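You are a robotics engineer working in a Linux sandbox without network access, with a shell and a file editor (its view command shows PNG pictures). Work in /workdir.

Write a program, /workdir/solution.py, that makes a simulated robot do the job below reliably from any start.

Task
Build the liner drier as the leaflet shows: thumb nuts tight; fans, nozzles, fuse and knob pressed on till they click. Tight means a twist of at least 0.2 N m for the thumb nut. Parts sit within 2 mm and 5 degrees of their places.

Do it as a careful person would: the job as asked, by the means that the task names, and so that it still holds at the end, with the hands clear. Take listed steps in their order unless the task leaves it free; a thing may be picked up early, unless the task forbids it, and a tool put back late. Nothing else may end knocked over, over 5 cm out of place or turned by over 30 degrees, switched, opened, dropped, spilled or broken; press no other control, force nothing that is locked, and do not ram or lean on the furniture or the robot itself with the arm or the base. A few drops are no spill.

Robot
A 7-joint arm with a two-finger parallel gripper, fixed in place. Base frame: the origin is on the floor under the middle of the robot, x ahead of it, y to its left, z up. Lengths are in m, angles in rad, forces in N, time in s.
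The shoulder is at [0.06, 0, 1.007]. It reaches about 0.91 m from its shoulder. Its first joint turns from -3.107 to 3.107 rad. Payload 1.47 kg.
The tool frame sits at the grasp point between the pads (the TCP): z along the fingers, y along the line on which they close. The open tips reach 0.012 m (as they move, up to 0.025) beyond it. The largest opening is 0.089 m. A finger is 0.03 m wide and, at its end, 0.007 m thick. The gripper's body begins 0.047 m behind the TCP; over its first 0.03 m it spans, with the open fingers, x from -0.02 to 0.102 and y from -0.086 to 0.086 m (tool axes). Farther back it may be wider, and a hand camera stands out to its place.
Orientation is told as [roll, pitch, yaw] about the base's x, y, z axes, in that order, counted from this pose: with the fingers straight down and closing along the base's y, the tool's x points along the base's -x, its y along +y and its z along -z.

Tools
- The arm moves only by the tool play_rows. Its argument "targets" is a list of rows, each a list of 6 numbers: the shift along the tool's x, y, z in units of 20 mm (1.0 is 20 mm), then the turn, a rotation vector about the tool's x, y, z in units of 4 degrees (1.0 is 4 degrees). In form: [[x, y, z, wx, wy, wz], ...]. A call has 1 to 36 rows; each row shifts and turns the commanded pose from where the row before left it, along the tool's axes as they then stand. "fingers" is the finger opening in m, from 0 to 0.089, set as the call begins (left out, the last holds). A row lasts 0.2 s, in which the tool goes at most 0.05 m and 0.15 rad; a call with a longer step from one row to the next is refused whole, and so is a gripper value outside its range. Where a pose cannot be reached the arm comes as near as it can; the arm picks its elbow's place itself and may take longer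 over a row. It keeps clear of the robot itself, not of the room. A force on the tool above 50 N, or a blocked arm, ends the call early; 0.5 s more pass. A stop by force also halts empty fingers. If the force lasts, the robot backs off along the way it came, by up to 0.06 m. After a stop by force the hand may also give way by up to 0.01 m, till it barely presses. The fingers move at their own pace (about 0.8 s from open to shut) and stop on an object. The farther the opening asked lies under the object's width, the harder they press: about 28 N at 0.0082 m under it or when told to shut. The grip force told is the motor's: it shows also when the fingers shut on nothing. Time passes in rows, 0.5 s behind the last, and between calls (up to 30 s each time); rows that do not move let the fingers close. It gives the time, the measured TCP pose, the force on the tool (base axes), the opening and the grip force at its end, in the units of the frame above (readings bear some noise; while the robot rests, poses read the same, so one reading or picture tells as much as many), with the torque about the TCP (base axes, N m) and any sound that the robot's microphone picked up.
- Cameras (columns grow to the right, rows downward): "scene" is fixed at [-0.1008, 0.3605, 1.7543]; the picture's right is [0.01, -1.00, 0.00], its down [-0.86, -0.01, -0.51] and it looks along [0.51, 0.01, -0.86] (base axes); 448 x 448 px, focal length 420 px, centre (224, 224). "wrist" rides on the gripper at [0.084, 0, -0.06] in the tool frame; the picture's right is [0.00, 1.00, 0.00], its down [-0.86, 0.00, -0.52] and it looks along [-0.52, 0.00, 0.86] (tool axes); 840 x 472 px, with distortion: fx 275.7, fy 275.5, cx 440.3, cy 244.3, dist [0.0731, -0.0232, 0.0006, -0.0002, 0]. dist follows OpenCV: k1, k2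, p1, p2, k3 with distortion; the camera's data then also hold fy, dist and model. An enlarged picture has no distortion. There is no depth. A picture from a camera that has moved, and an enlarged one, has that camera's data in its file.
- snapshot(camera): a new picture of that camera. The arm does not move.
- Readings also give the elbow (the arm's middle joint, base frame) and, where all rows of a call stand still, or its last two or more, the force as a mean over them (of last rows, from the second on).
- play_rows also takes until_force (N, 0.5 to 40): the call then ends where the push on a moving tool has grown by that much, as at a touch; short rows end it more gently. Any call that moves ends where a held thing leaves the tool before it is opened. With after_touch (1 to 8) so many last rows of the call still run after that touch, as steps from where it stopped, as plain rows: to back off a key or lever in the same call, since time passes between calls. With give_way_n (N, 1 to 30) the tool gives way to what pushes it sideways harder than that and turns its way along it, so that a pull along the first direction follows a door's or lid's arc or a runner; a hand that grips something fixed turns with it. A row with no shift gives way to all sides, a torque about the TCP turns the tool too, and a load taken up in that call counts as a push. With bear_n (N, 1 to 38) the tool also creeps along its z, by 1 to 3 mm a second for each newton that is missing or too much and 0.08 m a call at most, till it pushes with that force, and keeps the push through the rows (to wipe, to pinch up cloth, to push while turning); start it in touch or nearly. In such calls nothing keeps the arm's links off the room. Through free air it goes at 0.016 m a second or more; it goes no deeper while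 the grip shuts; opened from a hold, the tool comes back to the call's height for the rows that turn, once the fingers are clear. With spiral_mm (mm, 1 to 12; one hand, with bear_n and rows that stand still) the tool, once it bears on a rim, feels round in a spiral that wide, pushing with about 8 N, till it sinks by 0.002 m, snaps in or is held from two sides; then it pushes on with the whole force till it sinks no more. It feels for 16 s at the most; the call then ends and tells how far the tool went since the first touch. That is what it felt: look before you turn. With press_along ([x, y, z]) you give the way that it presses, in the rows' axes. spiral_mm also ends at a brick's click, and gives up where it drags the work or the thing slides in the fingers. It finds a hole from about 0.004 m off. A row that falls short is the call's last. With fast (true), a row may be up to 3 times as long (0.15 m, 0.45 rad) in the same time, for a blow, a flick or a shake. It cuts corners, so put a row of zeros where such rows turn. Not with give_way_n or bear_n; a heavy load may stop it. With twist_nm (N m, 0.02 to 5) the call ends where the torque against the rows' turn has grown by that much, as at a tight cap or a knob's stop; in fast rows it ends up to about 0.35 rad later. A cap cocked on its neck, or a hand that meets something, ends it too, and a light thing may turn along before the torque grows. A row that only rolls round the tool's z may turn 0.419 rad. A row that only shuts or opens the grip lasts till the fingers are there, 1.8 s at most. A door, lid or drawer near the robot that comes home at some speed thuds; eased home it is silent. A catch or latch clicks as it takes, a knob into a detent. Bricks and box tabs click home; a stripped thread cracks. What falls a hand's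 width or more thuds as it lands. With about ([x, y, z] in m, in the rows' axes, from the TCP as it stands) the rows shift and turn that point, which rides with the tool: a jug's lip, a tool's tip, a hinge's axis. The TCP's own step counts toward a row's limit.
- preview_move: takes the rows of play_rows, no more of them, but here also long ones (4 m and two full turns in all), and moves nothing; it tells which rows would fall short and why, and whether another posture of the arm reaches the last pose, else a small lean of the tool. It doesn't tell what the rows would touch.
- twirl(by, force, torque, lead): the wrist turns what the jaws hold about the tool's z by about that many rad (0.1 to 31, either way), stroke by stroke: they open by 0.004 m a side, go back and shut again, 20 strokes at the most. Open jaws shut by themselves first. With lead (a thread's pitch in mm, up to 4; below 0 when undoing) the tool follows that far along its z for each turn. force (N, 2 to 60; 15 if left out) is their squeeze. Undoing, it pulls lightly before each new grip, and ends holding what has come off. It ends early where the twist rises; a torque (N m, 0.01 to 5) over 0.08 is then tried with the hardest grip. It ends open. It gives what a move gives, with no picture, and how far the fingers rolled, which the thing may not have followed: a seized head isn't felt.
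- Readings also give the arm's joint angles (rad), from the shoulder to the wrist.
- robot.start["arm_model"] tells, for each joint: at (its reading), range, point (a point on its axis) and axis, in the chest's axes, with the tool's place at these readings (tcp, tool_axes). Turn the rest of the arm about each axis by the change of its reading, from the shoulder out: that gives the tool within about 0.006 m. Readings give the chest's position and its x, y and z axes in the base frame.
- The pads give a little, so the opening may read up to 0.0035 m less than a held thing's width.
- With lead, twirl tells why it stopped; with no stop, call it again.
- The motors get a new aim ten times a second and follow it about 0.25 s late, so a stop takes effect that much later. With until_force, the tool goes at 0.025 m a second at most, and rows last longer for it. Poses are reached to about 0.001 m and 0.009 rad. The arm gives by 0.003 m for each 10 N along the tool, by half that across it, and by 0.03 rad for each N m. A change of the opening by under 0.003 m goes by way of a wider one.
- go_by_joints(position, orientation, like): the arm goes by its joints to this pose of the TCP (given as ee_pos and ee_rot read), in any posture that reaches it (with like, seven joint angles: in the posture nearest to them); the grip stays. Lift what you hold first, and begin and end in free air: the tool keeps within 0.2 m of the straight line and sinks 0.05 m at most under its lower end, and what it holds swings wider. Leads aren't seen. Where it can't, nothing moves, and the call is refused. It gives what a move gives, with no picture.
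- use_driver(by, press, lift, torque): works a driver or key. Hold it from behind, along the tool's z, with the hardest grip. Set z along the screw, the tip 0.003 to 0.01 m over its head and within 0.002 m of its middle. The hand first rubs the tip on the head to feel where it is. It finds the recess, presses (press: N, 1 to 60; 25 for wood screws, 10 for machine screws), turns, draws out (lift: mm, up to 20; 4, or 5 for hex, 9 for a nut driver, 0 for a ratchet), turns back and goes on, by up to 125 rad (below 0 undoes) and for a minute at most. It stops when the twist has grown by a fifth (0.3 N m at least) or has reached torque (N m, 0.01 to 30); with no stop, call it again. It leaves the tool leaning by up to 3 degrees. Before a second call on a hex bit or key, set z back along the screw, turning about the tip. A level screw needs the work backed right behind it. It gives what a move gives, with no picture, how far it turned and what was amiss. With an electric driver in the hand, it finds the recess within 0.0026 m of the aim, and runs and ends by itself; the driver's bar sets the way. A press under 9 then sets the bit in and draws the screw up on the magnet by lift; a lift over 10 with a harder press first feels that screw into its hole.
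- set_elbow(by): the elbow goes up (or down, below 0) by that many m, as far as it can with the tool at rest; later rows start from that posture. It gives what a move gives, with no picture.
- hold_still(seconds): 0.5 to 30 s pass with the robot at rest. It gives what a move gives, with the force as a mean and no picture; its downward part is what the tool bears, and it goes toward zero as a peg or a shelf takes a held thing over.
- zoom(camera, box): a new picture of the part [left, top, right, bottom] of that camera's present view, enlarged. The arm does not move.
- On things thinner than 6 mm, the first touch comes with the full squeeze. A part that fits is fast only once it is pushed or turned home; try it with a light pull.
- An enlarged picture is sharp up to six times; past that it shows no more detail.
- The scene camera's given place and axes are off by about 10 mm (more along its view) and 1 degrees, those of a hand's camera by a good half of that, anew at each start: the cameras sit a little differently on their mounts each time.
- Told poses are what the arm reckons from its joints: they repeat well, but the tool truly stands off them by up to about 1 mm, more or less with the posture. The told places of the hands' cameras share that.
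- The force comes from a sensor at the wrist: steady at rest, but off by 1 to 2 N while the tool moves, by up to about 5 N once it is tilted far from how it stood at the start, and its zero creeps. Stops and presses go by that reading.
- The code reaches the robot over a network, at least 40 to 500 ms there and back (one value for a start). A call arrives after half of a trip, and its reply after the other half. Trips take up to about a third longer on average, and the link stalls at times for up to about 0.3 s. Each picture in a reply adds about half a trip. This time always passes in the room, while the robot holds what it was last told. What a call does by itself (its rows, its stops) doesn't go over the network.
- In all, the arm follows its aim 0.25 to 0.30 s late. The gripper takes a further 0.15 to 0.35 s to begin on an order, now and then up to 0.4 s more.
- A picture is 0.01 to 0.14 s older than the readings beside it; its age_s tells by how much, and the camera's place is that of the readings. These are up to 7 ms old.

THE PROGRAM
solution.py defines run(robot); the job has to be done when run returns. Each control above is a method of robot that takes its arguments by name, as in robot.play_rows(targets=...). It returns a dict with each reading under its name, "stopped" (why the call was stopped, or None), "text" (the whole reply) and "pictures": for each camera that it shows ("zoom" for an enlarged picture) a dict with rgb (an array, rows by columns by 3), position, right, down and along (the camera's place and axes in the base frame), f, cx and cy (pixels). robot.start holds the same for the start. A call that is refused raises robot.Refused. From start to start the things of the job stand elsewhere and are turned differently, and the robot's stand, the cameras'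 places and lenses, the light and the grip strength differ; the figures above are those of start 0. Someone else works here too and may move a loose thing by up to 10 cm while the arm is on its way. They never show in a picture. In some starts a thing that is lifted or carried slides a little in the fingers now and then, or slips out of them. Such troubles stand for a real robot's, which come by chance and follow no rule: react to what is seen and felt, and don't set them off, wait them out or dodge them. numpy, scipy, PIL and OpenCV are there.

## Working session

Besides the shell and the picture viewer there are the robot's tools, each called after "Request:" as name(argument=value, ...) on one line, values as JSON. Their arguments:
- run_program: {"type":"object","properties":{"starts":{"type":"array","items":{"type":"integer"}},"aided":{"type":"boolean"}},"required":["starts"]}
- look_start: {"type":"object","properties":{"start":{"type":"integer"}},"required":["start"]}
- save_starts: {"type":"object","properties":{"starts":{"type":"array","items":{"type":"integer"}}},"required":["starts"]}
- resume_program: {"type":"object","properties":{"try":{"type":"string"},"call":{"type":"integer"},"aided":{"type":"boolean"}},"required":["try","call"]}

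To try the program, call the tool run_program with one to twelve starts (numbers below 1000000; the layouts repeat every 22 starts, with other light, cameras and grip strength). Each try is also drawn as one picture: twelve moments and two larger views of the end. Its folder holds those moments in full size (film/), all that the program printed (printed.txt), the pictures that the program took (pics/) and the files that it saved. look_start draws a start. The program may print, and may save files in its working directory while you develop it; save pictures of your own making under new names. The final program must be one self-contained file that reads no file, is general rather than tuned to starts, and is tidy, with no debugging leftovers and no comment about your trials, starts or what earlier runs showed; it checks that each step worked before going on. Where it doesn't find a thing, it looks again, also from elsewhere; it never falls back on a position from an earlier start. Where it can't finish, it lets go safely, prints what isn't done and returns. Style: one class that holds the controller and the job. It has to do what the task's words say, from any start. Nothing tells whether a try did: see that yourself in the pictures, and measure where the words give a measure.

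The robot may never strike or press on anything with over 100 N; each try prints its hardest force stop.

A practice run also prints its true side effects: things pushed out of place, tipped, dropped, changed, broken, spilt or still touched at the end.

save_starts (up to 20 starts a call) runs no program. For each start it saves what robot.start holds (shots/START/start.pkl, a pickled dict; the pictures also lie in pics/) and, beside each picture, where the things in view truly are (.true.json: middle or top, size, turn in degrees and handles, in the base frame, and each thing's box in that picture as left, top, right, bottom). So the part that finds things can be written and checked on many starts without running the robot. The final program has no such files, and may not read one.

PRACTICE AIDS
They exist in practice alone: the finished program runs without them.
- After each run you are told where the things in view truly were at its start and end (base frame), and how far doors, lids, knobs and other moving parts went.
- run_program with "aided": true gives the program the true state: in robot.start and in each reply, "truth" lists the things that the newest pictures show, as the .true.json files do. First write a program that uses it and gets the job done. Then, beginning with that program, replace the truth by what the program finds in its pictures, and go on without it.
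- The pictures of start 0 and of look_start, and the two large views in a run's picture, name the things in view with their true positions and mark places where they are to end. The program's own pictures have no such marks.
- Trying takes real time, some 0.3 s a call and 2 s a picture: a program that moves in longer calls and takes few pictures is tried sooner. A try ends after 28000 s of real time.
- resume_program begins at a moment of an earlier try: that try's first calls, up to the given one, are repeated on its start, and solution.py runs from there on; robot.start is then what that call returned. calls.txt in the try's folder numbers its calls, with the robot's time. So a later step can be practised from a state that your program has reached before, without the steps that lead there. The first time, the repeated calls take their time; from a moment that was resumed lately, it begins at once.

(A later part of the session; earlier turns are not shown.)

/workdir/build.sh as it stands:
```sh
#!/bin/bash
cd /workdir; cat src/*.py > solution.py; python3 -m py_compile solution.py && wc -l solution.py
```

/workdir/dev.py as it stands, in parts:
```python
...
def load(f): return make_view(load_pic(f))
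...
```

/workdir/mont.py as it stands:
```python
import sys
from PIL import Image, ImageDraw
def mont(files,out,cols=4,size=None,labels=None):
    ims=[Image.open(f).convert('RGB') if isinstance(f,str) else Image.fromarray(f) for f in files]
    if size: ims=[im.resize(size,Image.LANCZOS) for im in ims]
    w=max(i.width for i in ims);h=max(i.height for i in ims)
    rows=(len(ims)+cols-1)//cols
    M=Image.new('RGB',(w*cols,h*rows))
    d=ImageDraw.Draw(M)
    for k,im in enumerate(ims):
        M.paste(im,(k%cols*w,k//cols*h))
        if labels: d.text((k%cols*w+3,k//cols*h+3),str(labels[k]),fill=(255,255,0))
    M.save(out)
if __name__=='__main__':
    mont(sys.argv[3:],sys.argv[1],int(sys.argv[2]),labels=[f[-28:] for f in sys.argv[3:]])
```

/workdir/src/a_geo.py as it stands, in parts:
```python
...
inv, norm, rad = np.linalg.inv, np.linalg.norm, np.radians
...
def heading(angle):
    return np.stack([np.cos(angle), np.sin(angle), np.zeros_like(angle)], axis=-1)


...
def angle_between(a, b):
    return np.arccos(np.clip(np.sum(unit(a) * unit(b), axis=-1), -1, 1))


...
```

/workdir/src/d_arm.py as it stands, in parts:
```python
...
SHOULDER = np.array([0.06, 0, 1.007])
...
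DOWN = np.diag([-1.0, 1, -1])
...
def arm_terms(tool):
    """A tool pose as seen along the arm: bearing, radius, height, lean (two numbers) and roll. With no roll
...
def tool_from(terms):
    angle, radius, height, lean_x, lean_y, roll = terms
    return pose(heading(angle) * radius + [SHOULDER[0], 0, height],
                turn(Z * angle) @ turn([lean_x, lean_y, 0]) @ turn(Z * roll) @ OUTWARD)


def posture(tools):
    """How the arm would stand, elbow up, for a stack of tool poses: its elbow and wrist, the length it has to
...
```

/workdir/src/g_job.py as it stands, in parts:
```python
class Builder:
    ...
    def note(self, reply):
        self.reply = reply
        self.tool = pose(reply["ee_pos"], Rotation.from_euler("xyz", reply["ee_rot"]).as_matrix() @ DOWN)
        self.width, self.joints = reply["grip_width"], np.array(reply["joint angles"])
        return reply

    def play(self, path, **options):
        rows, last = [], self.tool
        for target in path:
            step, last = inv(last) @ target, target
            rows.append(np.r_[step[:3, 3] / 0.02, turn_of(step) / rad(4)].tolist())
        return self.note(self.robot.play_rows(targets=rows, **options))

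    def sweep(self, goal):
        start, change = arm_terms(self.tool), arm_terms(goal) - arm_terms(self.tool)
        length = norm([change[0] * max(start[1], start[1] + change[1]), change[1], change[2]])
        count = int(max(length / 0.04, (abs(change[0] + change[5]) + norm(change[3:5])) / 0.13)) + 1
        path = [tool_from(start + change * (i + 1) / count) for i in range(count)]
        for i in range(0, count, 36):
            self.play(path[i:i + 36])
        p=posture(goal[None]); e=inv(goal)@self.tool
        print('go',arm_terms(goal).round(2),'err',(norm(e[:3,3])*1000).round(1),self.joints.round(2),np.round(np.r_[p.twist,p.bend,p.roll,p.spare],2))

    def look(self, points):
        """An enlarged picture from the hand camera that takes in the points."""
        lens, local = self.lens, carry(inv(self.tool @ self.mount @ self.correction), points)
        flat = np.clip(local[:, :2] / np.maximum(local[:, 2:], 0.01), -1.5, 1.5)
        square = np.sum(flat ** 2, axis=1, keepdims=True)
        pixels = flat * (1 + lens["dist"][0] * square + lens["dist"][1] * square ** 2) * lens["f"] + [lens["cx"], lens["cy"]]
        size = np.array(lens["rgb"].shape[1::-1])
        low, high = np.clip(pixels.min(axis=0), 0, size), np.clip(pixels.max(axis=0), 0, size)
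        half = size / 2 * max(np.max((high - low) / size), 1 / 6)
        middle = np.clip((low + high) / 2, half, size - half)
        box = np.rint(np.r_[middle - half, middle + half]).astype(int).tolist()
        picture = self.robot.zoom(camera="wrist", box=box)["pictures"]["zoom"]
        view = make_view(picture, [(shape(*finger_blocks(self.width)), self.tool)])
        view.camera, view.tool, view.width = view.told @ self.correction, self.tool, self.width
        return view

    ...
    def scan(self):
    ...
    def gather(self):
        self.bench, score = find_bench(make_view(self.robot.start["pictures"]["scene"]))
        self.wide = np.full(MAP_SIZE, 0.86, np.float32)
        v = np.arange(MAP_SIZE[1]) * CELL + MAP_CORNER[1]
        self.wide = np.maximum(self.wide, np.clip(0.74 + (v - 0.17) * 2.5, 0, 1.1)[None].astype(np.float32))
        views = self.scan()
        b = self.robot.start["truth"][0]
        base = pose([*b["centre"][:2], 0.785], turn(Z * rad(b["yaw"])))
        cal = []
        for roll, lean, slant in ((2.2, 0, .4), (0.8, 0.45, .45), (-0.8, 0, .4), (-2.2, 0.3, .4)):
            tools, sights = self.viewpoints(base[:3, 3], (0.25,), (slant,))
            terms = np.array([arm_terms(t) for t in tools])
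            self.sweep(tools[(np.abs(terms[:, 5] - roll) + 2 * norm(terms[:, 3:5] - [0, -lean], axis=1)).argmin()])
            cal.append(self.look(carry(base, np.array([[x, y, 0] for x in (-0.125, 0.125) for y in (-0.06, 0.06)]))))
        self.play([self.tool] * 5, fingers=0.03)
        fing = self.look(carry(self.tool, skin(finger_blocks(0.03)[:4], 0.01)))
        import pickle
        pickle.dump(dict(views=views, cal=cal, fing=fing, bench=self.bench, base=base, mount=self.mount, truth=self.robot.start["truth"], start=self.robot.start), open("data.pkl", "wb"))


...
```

Request:
run_program(starts=[0,8], aided=true)

```text
start 0: the program ran to its end; ended at 39 s after 28 calls; force stops 0; side effects: none; picture: runs/009_start0/film.png
truly, at the start (base frame, m): liner drier base middle [0.502, 0.361, 0.775], turned -45.0 degrees; fan motor middle [0.284, 0.557, 0.773], turned -26.0 degrees; air duct middle [0.299, 0.677, 0.781], turned -131.0 degrees; heater barrel middle [0.356, 0.601, 0.766], turned -26.0 degrees; fan motor middle [0.923, 0.138, 0.754], turned 89.0 degrees; air duct middle [0.769, 0.196, 0.781], turned -45.0 degrees; heater barrel middle [0.772, -0.069, 0.758], turned -72.0 degrees; clamp bar middle [0.716, 0.021, 0.752], turned 36.0 degrees; air filter middle [0.179, 0.503, 0.754], turned -43.0 degrees; fan middle [0.448, 0.175, 0.748], turned -93.0 degrees; nozzle middle [0.29, 0.384, 0.779], turned 124.0 degrees; thumb nut middle [0.642, 0.397, 0.746], turned -116.0 degrees; fan middle [0.349, 0.269, 0.748], turned 9.0 degrees; nozzle middle [0.906, 0.039, 0.763], turned -42.0 degrees; thumb nut middle [0.658, 0.075, 0.754], turned -67.0 degrees; timer knob middle [0.481, 0.105, 0.748], turned 173.0 degrees
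truly, at the end (base frame, m): liner drier base middle [0.502, 0.361, 0.775], turned -45.0 degrees; fan motor middle [0.284, 0.557, 0.773], turned -26.0 degrees; air duct middle [0.299, 0.677, 0.781], turned -131.0 degrees; heater barrel middle [0.356, 0.601, 0.766], turned -26.0 degrees; air duct middle [0.769, 0.196, 0.781], turned -45.0 degrees; heater barrel middle [0.772, -0.069, 0.758], turned -72.0 degrees; clamp bar middle [0.716, 0.021, 0.752], turned 36.0 degrees; air filter middle [0.179, 0.503, 0.754], turned -43.0 degrees; fan middle [0.448, 0.175, 0.748], turned -93.0 degrees; nozzle middle [0.29, 0.384, 0.779], turned 124.0 degrees; thumb nut middle [0.642, 0.397, 0.746], turned -116.0 degrees; fan middle [0.349, 0.269, 0.748], turned 9.0 degrees; thumb nut middle [0.658, 0.075, 0.754], turned -67.0 degrees; timer knob middle [0.481, 0.105, 0.748], turned 173.0 degrees; fuse carrier middle [0.316, 0.316, 0.755], turned 116.0 degrees; spindle thumb nut middle [0.799, 0.375, 0.849], turned -45.0 degrees
go [-0.08  0.73  1.05  0.   -0.4  -0.6 ] err 0.8 [ 2.62 -0.73 -2.37  1.09 -0.58  1.11  0.85] [0.   1.02 0.6  0.04]
go [ 0.06  0.65  1.06 -0.01 -0.2  -0.64] err 2.1 [ 2.69 -0.61 -2.31  1.16 -0.49  1.36  0.88] [0.01 1.28 0.64 0.05]
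go [ 0.21  0.57  1.07 -0.01 -0.2  -0.96] err 1.2 [ 2.54 -0.25 -2.2   1.62 -0.25  1.18  1.13] [0.01 1.16 0.97 0.12]
go [ 0.39  0.58  1.08  0.    0.   -1.27] err 1.0 [ 2.92 -0.52 -2.21  1.21 -0.41  1.6   1.5 ] [0.   1.54 1.27 0.05]
go [ 0.61  0.53  1.08  0.    0.   -1.28] err 1.8 [ 2.79 -0.38 -1.94  1.49 -0.36  1.52  1.53] [0.   1.46 1.28 0.1 ]
go [ 0.86  0.52  1.08  0.    0.   -1.59] err 2.0 [ 2.93 -0.35 -1.84  1.55 -0.33  1.5   1.82] [0.   1.45 1.59 0.11]
go [ 1.1   0.54  1.08  0.    0.   -1.88] err 57.9 [ 3.06 -0.67 -1.57  1.47 -0.67  1.65  2.19] [0.   1.47 1.88 0.09]
go [ 1.31  0.59  1.08  0.    0.   -2.16] err 184.4 [ 3.07 -0.67 -1.57  1.47 -0.66  1.65  2.19] [0.   1.55 2.16 0.05]
go [ 1.43  0.62  1.07  0.    0.   -2.1 ] err 266.5 [ 3.07 -0.67 -1.57  1.47 -0.66  1.65  2.19] [0.   1.64 2.1  0.02]
go [0.7  0.56 0.95 0.   0.   2.08] err 1.5 [ 2.89 -1.26 -1.35  1.57 -1.26  1.78 -1.4 ] [0.   1.16 2.08 0.12]
go [ 0.72  0.52  0.94 -0.02 -0.4   0.86] err 0.8 [ 2.49 -1.31 -1.28  2.18 -1.51  1.4   0.01] [0.04 0.47 0.83 0.27]
go [ 0.67  0.58  0.95  0.    0.   -0.88] err 0.8 [ 2.88 -1.12 -1.51  1.5  -1.12  1.66  1.49] [0.   1.18 0.88 0.11]
go [ 0.66  0.53  0.95  0.   -0.2  -2.08] err 0.9 [ 2.52 -1.02 -1.42  1.96 -1.14  1.33  2.79] [0.01 0.81 2.07 0.21]

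start 8: the program ran to its end; ended at 40 s after 28 calls; force stops 0; side effects: none; picture: runs/009_start8/film.png
truly, at the start (base frame, m): liner drier base middle [0.445, 0.247, 0.775], turned 35.0 degrees; fan motor middle [0.17, 0.272, 0.765], turned 160.0 degrees; air duct middle [0.319, 0.564, 0.781], turned 90.0 degrees; heater barrel middle [0.286, 0.409, 0.766], turned -33.0 degrees; fan motor middle [0.497, 0.027, 0.765], turned -28.0 degrees; air duct middle [0.605, -0.086, 0.781], turned -47.0 degrees; heater barrel middle [0.618, 0.1, 0.763], turned -30.0 degrees; clamp bar middle [0.825, -0.211, 0.744], turned 112.0 degrees; air filter middle [0.189, 0.366, 0.754], turned -45.0 degrees; fan middle [0.407, 0.445, 0.756], turned 26.0 degrees; nozzle middle [0.245, 0.308, 0.782], turned -52.0 degrees; thumb nut middle [0.215, 0.232, 0.746], turned 84.0 degrees; fan middle [0.632, -0.174, 0.748], turned 9.0 degrees; nozzle middle [0.864, 0.003, 0.782], turned 95.0 degrees; thumb nut middle [0.756, -0.039, 0.754], turned 65.0 degrees; timer knob middle [0.535, -0.069, 0.748], turned 50.0 degrees
truly, at the end (base frame, m): liner drier base middle [0.445, 0.247, 0.775], turned 35.0 degrees; fan motor middle [0.17, 0.272, 0.765], turned 160.0 degrees; air duct middle [0.319, 0.564, 0.781], turned 90.0 degrees; heater barrel middle [0.286, 0.409, 0.766], turned -33.0 degrees; fan motor middle [0.497, 0.027, 0.765], turned -28.0 degrees; air duct middle [0.605, -0.086, 0.781], turned -47.0 degrees; heater barrel middle [0.618, 0.1, 0.763], turned -30.0 degrees; clamp bar middle [0.825, -0.211, 0.744], turned 112.0 degrees; air filter middle [0.189, 0.366, 0.754], turned -45.0 degrees; fan middle [0.407, 0.445, 0.756], turned 26.0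 degrees; nozzle middle [0.245, 0.308, 0.782], turned -52.0 degrees; thumb nut middle [0.215, 0.232, 0.746], turned 84.0 degrees; fan middle [0.632, -0.174, 0.748], turned 9.0 degrees; nozzle middle [0.864, 0.003, 0.782], turned 95.0 degrees; thumb nut middle [0.756, -0.039, 0.754], turned 65.0 degrees; timer knob middle [0.535, -0.069, 0.748], turned 50.0 degrees
go [1.23 0.52 1.07 0.   0.   1.28] err 1.2 [ 1.02  0.14  0.23  1.57 -0.03  1.44 -1.26] [0.   1.43 1.28 0.11]
go [0.99 0.46 1.07 0.   0.   1.29] err 1.3 [ 0.87 -0.06  0.12  1.81  0.01  1.4  -1.31] [0.   1.4  1.29 0.15]
go [0.71 0.45 1.07 0.   0.   1.6 ] err 0.3 [ 0.74 -0.09 -0.02  1.83  0.    1.4  -1.6 ] [0.   1.4  1.6  0.16]
go [0.44 0.48 1.07 0.   0.   1.9 ] err 1.7 [ 0.6  -0.01 -0.16  1.74 -0.    1.4  -1.89] [0.   1.41 1.9  0.14]
go [0.21 0.54 1.07 0.   0.   2.18] err 0.8 [ 0.43  0.22 -0.26  1.47  0.05  1.46 -2.21] [0.   1.46 2.18 0.09]
go [0.04 0.62 1.07 0.   0.   2.45] err 1.9 [ 0.22  0.59 -0.33  0.94  0.18  1.63 -2.54] [0.   1.63 2.45 0.02]
go [-0.11  0.64  1.07  0.01 -0.2   2.45] err 1.5 [ 0.15  0.44 -0.38  1.24  0.19  1.29 -2.55] [0.01 1.29 2.46 0.06]
go [-0.13  0.67  1.06 -0.01 -0.2  -0.64] err 1.3 [ 0.34  0.68 -0.83  1.06  0.52  1.39  0.41] [0.01 1.31 0.64 0.04]
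go [-0.26  0.75  1.04 -0.   -0.4  -0.3 ] err 1.9 [ 0.06  0.86 -0.72  0.85  0.6   1.19  0.09] [0.   1.1  0.3  0.02]
go [0.59 0.45 0.95 0.   0.   2.08] err 2.2 [ 0.86 -0.05 -0.26  2.14 -0.01  1.04 -2.07] [0.   1.05 2.08 0.23]
go [ 0.61  0.41  0.94 -0.02 -0.4   0.86] err 1.0 [ 0.72 -0.42 -0.11  2.69 -0.13  0.48 -0.76] [0.04 0.48 0.82 0.37]
go [ 0.55  0.46  0.95  0.    0.   -0.88] err 0.5 [ 0.49  0.    0.06  2.08 -0.01  1.06  0.89] [0.   1.05 0.88 0.22]
go [ 0.55  0.42  0.95  0.   -0.2  -2.08] err 0.8 [ 0.46 -0.28  0.08  2.45  0.05  0.78  2.04] [0.01 0.77 2.07 0.31]
```

```bash
cd /workdir; python3 - <<'E'
s=open('src/d_arm.py').read()
s+='''def elbow_up_joints(tool):
    """Roughly the joint angles of the posture that posture() describes."""
    arm = posture(tool[None])
    elbow, wrist = arm.elbow[0] - SHOULDER, arm.wrist[0] - SHOULDER
    around = np.arctan2(wrist[1], wrist[0])
    return [around, np.arctan2(elbow @ heading(around), elbow[2]) - 0.177, 0.0,
            angle_between(elbow, wrist - elbow) + 0.4, 0.0, arm.bend[0], -arm_terms(tool)[5]]


'''
open('src/d_arm.py','w').write(s)
s=open('src/g_job.py').read()
s=s.replace('''        for i in range(0, count, 36):
            self.play(path[i:i + 36])
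''','''        for i in range(0, count, 36):
            self.play(path[i:i + 36])
        if abs(self.joints[2]) > 0.5:
            q=self.joints
            self.note(self.robot.set_elbow(by=0.2)); print('elbow',q.round(2),self.joints.round(2),self.reply['time_s'])
''').replace("        print('go',","        if norm(e[:3,3])>0.003: print('go',")
s=s.replace('''        views = self.scan()
''','''        t=arm_terms(self.tool); home=tool_from([t[0],0.42,1.08,0,0,np.clip(t[5],-1.5,1.5)])
        self.note(self.robot.go_by_joints(position=home[:3,3].tolist(),orientation=Rotation.from_matrix(home[:3,:3]@DOWN).as_euler('xyz').tolist(),like=[float(x) for x in elbow_up_joints(home)]))
        print('home',self.joints.round(2),np.round(elbow_up_joints(home),2),self.reply['time_s'])
        views = self.scan()
''')
open('src/g_job.py','w').write(s)
E
./build.sh
```

```text
570 solution.py
```

Request:
run_program(starts=[0,1,2,7], aided=true)

```text
start 0: the program ran to its end; ended at 40 s after 30 calls; force stops 0; side effects: none; picture: runs/010_start0/film.png
truly, at the start (base frame, m): liner drier base middle [0.502, 0.361, 0.775], turned -45.0 degrees; fan motor middle [0.284, 0.557, 0.773], turned -26.0 degrees; air duct middle [0.299, 0.677, 0.781], turned -131.0 degrees; heater barrel middle [0.356, 0.601, 0.766], turned -26.0 degrees; fan motor middle [0.923, 0.138, 0.754], turned 89.0 degrees; air duct middle [0.769, 0.196, 0.781], turned -45.0 degrees; heater barrel middle [0.772, -0.069, 0.758], turned -72.0 degrees; clamp bar middle [0.716, 0.021, 0.752], turned 36.0 degrees; air filter middle [0.179, 0.503, 0.754], turned -43.0 degrees; fan middle [0.448, 0.175, 0.748], turned -93.0 degrees; nozzle middle [0.29, 0.384, 0.779], turned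 124.0 degrees; thumb nut middle [0.642, 0.397, 0.746], turned -116.0 degrees; fan middle [0.349, 0.269, 0.748], turned 9.0 degrees; nozzle middle [0.906, 0.039, 0.763], turned -42.0 degrees; thumb nut middle [0.658, 0.075, 0.754], turned -67.0 degrees; timer knob middle [0.481, 0.105, 0.748], turned 173.0 degrees
truly, at the end (base frame, m): liner drier base middle [0.502, 0.361, 0.775], turned -45.0 degrees; fan motor middle [0.284, 0.557, 0.773], turned -26.0 degrees; air duct middle [0.299, 0.677, 0.781], turned -131.0 degrees; heater barrel middle [0.356, 0.601, 0.766], turned -26.0 degrees; fan motor middle [0.923, 0.138, 0.754], turned 89.0 degrees; air duct middle [0.769, 0.196, 0.781], turned -45.0 degrees; heater barrel middle [0.772, -0.069, 0.758], turned -72.0 degrees; air filter middle [0.179, 0.503, 0.754], turned -43.0 degrees; fan middle [0.448, 0.175, 0.748], turned -93.0 degrees; nozzle middle [0.29, 0.384, 0.779], turned 124.0 degrees; thumb nut middle [0.642, 0.397, 0.746], turned -116.0 degrees; fan middle [0.349, 0.269, 0.748], turned 9.0 degrees; nozzle middle [0.906, 0.039, 0.763], turned -42.0 degrees; thumb nut middle [0.658, 0.075, 0.754], turned -67.0 degrees; timer knob middle [0.481, 0.105, 0.748], turned 173.0 degrees; fuse carrier middle [0.316, 0.316, 0.755], turned 116.0 degrees
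home [ 0.01 -0.2   0.    1.93  0.    1.41 -1.5 ] [ 0.02 -0.2   0.    1.93  0.    1.41 -1.5 ] 2.5
elbow [ 0.09  0.41  0.73  1.66 -0.29  1.18 -1.9 ] [ 0.29  0.36  0.49  1.67 -0.18  1.16 -1.96] 26.3

start 1: the program ran to its end; ended at 48 s after 34 calls; force stops 0; side effects: none; picture: runs/010_start1/film.png
truly, at the start (base frame, m): liner drier base middle [0.361, 0.361, 0.775], turned -45.0 degrees; fan motor middle [0.154, 0.314, 0.765], turned 99.0 degrees; air duct middle [0.106, 0.638, 0.781], turned -132.0 degrees; heater barrel middle [0.159, 0.471, 0.766], turned 170.0 degrees; fan motor middle [0.54, 0.328, 0.754], turned -129.0 degrees; air duct middle [0.497, 0.436, 0.773], turned 78.0 degrees; heater barrel middle [0.587, 0.095, 0.766], turned -121.0 degrees; clamp bar middle [0.498, 0.0, 0.752], turned -176.0 degrees; air filter middle [0.05, 0.508, 0.754], turned -43.0 degrees; fan middle [0.317, 0.207, 0.748], turned -31.0 degrees; nozzle middle [0.138, 0.712, 0.782], turned -48.0 degrees; thumb nut middle [0.205, 0.675, 0.754], turned -37.0 degrees; fan middle [0.356, 0.146, 0.748], turned 178.0 degrees; nozzle middle [0.653, -0.028, 0.774], turned 13.0 degrees; thumb nut middle [0.229, 0.261, 0.746], turned -41.0 degrees; timer knob middle [0.73, 0.111, 0.753], turned 48.0 degrees
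truly, at the end (base frame, m): liner drier base middle [0.361, 0.361, 0.775], turned -45.0 degrees; fan motor middle [0.154, 0.314, 0.765], turned 99.0 degrees; air duct middle [0.106, 0.638, 0.781], turned -132.0 degrees; heater barrel middle [0.159, 0.471, 0.766], turned 170.0 degrees; fan motor middle [0.54, 0.328, 0.754], turned -129.0 degrees; air duct middle [0.497, 0.436, 0.773], turned 78.0 degrees; heater barrel middle [0.587, 0.095, 0.766], turned -121.0 degrees; clamp bar middle [0.498, 0.0, 0.752], turned -176.0 degrees; air filter middle [0.05, 0.508, 0.754], turned -43.0 degrees; fan middle [0.317, 0.207, 0.748], turned -31.0 degrees; nozzle middle [0.138, 0.712, 0.782], turned -48.0 degrees; thumb nut middle [0.205, 0.675, 0.754], turned -37.0 degrees; fan middle [0.356, 0.146, 0.748], turned 178.0 degrees; nozzle middle [0.653, -0.028, 0.774], turned 13.0 degrees; thumb nut middle [0.229, 0.261, 0.746], turned -41.0 degrees; timer knob middle [0.73, 0.111, 0.753], turned 48.0 degrees
home [ 1.39 -0.2   0.03  1.93  0.    1.41 -1.5 ] [ 1.42 -0.2   0.    1.93  0.    1.41 -1.5 ] 1.4
elbow [ 0.51  0.45 -0.55  1.2   0.23  1.56 -2.3 ] [ 0.51  0.45 -0.55  1.2   0.23  1.56 -2.3 ] 15.5
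elbow [ 0.59  0.73 -1.01  0.95  0.61  1.72  0.7 ] [ 0.45  0.62 -0.65  0.97  0.36  1.65  0.79] 22.5
elbow [ 0.25  0.65 -0.62  1.03  0.4   1.37  0.42] [ 0.12  0.6  -0.37  1.03  0.23  1.34  0.5 ] 25.2
elbow [ 0.19  0.05  0.68  2.04 -0.04  1.06  0.92] [ 0.19  0.05  0.68  2.04 -0.04  1.05  0.91] 40.8
elbow [ 0.15 -0.3   0.67  2.4   0.27  0.81  1.87] [ 0.15 -0.3   0.67  2.4   0.27  0.81  1.87] 44.7

start 2: the program ran to its end; ended at 48 s after 31 calls; force stops 0; side effects: none; picture: runs/010_start2/film.png
truly, at the start (base frame, m): liner drier base middle [0.396, 0.272, 0.775], turned -116.0 degrees; fan motor middle [0.338, 0.465, 0.773], turned 154.0 degrees; air duct middle [0.251, 0.422, 0.781], turned 60.0 degrees; heater barrel middle [0.116, 0.339, 0.758], turned 20.0 degrees; fan motor middle [0.653, 0.256, 0.768], turned -122.0 degrees; air duct middle [0.537, 0.137, 0.781], turned 75.0 degrees; heater barrel middle [0.707, 0.102, 0.766], turned 81.0 degrees; clamp bar middle [0.59, 0.034, 0.752], turned 25.0 degrees; air filter middle [0.118, 0.436, 0.754], turned -45.0 degrees; fan middle [0.02, 0.423, 0.748], turned 56.0 degrees; nozzle middle [0.17, 0.63, 0.782], turned 22.0 degrees; thumb nut middle [0.057, 0.503, 0.754], turned -34.0 degrees; fan middle [0.593, -0.086, 0.756], turned 176.0 degrees; nozzle middle [0.708, -0.166, 0.774], turned -169.0 degrees; thumb nut middle [0.789, -0.053, 0.746], turned -114.0 degrees; timer knob middle [0.454, 0.069, 0.753], turned -31.0 degrees
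truly, at the end (base frame, m): liner drier base middle [0.396, 0.272, 0.775], turned -116.0 degrees; fan motor middle [0.338, 0.465, 0.773], turned 154.0 degrees; air duct middle [0.251, 0.422, 0.781], turned 60.0 degrees; heater barrel middle [0.116, 0.339, 0.758], turned 20.0 degrees; fan motor middle [0.653, 0.256, 0.768], turned -122.0 degrees; air duct middle [0.537, 0.137, 0.781], turned 75.0 degrees; clamp bar middle [0.59, 0.034, 0.752], turned 25.0 degrees; air filter middle [0.118, 0.436, 0.754], turned -45.0 degrees; fan middle [0.02, 0.423, 0.748], turned 56.0 degrees; nozzle middle [0.17, 0.63, 0.782], turned 22.0 degrees; thumb nut middle [0.057, 0.503, 0.754], turned -34.0 degrees; fan middle [0.593, -0.086, 0.756], turned 176.0 degrees; nozzle middle [0.708, -0.166, 0.774], turned -169.0 degrees; thumb nut middle [0.789, -0.053, 0.746], turned -114.0 degrees; timer knob middle [0.454, 0.069, 0.753], turned -31.0 degrees; fuse carrier middle [0.221, 0.356, 0.763], turned -175.0 degrees
home [ 0.32 -0.2  -0.    1.93 -0.    1.41 -1.5 ] [ 0.32 -0.2   0.    1.93  0.    1.41 -1.5 ] 2.2
elbow [ 0.13 -0.09  0.52  2.18  0.05  1.04  0.85] [ 0.13 -0.09  0.52  2.18  0.05  1.04  0.84] 39.4
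elbow [ 0.06 -0.45  0.56  2.53  0.35  0.81  1.81] [ 0.25 -0.4   0.39  2.53  0.23  0.79  1.9 ] 44.1

start 7: the program ran to its end; ended at 48 s after 31 calls; force stops 0; side effects: none; picture: runs/010_start7/film.png
truly, at the start (base frame, m): liner drier base middle [0.468, 0.409, 0.775], turned -42.0 degrees; fan motor middle [0.578, 0.491, 0.765], turned -1.0 degrees; air duct middle [0.309, 0.549, 0.781], turned -96.0 degrees; heater barrel middle [0.209, 0.591, 0.766], turned 144.0 degrees; fan motor middle [0.757, 0.306, 0.754], turned -40.0 degrees; air duct middle [0.422, 0.2, 0.773], turned 25.0 degrees; heater barrel middle [0.689, 0.206, 0.766], turned 105.0 degrees; clamp bar middle [0.718, 0.057, 0.752], turned -65.0 degrees; air filter middle [0.15, 0.551, 0.754], turned -49.0 degrees; fan middle [0.259, 0.356, 0.748], turned 110.0 degrees; nozzle middle [0.257, 0.759, 0.782], turned -166.0 degrees; thumb nut middle [0.403, 0.624, 0.752], turned 56.0 degrees; fan middle [0.639, 0.279, 0.756], turned -127.0 degrees; nozzle middle [0.822, 0.145, 0.782], turned 40.0 degrees; thumb nut middle [0.671, 0.352, 0.752], turned -135.0 degrees; timer knob middle [0.646, 0.008, 0.756], turned 75.0 degrees
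truly, at the end (base frame, m): liner drier base middle [0.468, 0.409, 0.775], turned -42.0 degrees; fan motor middle [0.578, 0.491, 0.765], turned -1.0 degrees; air duct middle [0.309, 0.549, 0.781], turned -96.0 degrees; heater barrel middle [0.209, 0.591, 0.766], turned 144.0 degrees; fan motor middle [0.757, 0.306, 0.754], turned -40.0 degrees; air duct middle [0.422, 0.2, 0.773], turned 25.0 degrees; heater barrel middle [0.689, 0.206, 0.766], turned 105.0 degrees; clamp bar middle [0.718, 0.057, 0.752], turned -65.0 degrees; air filter middle [0.15, 0.551, 0.754], turned -49.0 degrees; fan middle [0.259, 0.356, 0.748], turned 110.0 degrees; nozzle middle [0.257, 0.759, 0.782], turned -166.0 degrees; thumb nut middle [0.403, 0.624, 0.752], turned 56.0 degrees; fan middle [0.639, 0.279, 0.756], turned -127.0 degrees; nozzle middle [0.822, 0.145, 0.782], turned 40.0 degrees; thumb nut middle [0.671, 0.352, 0.752], turned -135.0 degrees; timer knob middle [0.646, 0.008, 0.756], turned 75.0 degrees
home [ 0.88 -0.2   0.08  1.93  0.02  1.41 -1.52] [ 0.97 -0.2   0.    1.93  0.    1.41 -1.5 ] 1.8
elbow [ 0.35  0.63 -0.54  1.02  0.34  1.36  0.45] [ 0.35  0.63 -0.54  1.02  0.34  1.36  0.45] 23.3
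elbow [ 0.34  0.54 -0.57  1.32  0.36  0.97  0.41] [ 0.18  0.5  -0.34  1.33  0.21  0.94  0.49] 26.1
```

```bash
cd /workdir; python3 - <<'E'
s=open('src/g_job.py').read()
a=s.index("        if abs(self.joints[2]) > 0.5");b=s.index("        p=posture(goal[None])")
s=s[:a]+'''        if abs(self.joints[2]) > 0.5:
            self.by_joints(goal)
'''+s[b:]
s=s.replace("    def look(self",'''    def by_joints(self, goal):
        angles = Rotation.from_matrix(goal[:3, :3] @ DOWN).as_euler("xyz")
        self.note(self.robot.go_by_joints(position=goal[:3, 3].tolist(), orientation=angles.tolist(),
                                          like=np.array(elbow_up_joints(goal)).tolist()))

    def look(self''')
a=s.index("        self.note(self.robot.go_by_joints(position=home");b=s.index("        views = self.scan()")
s=s[:a]+"        self.by_joints(home)\n"+s[b:]
open('src/g_job.py','w').write(s)
E
./build.sh; cat > t4.py <<'E'
from dev import *
d=pickle.load(open('runs/010_start0/data.pkl','rb'))
mont([v.rgb for v in d['views']+d['cal'][:2]+[d['fing']]],'v/a.png',3,size=(630,356))
print([round(v.f) for v in d['views']+d['cal']])
E
python3 t4.py
```

```text
573 solution.py
[605, 568, 557, 561, 557, 557, 558, 561, 553, 424, 451, 427, 440]
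```

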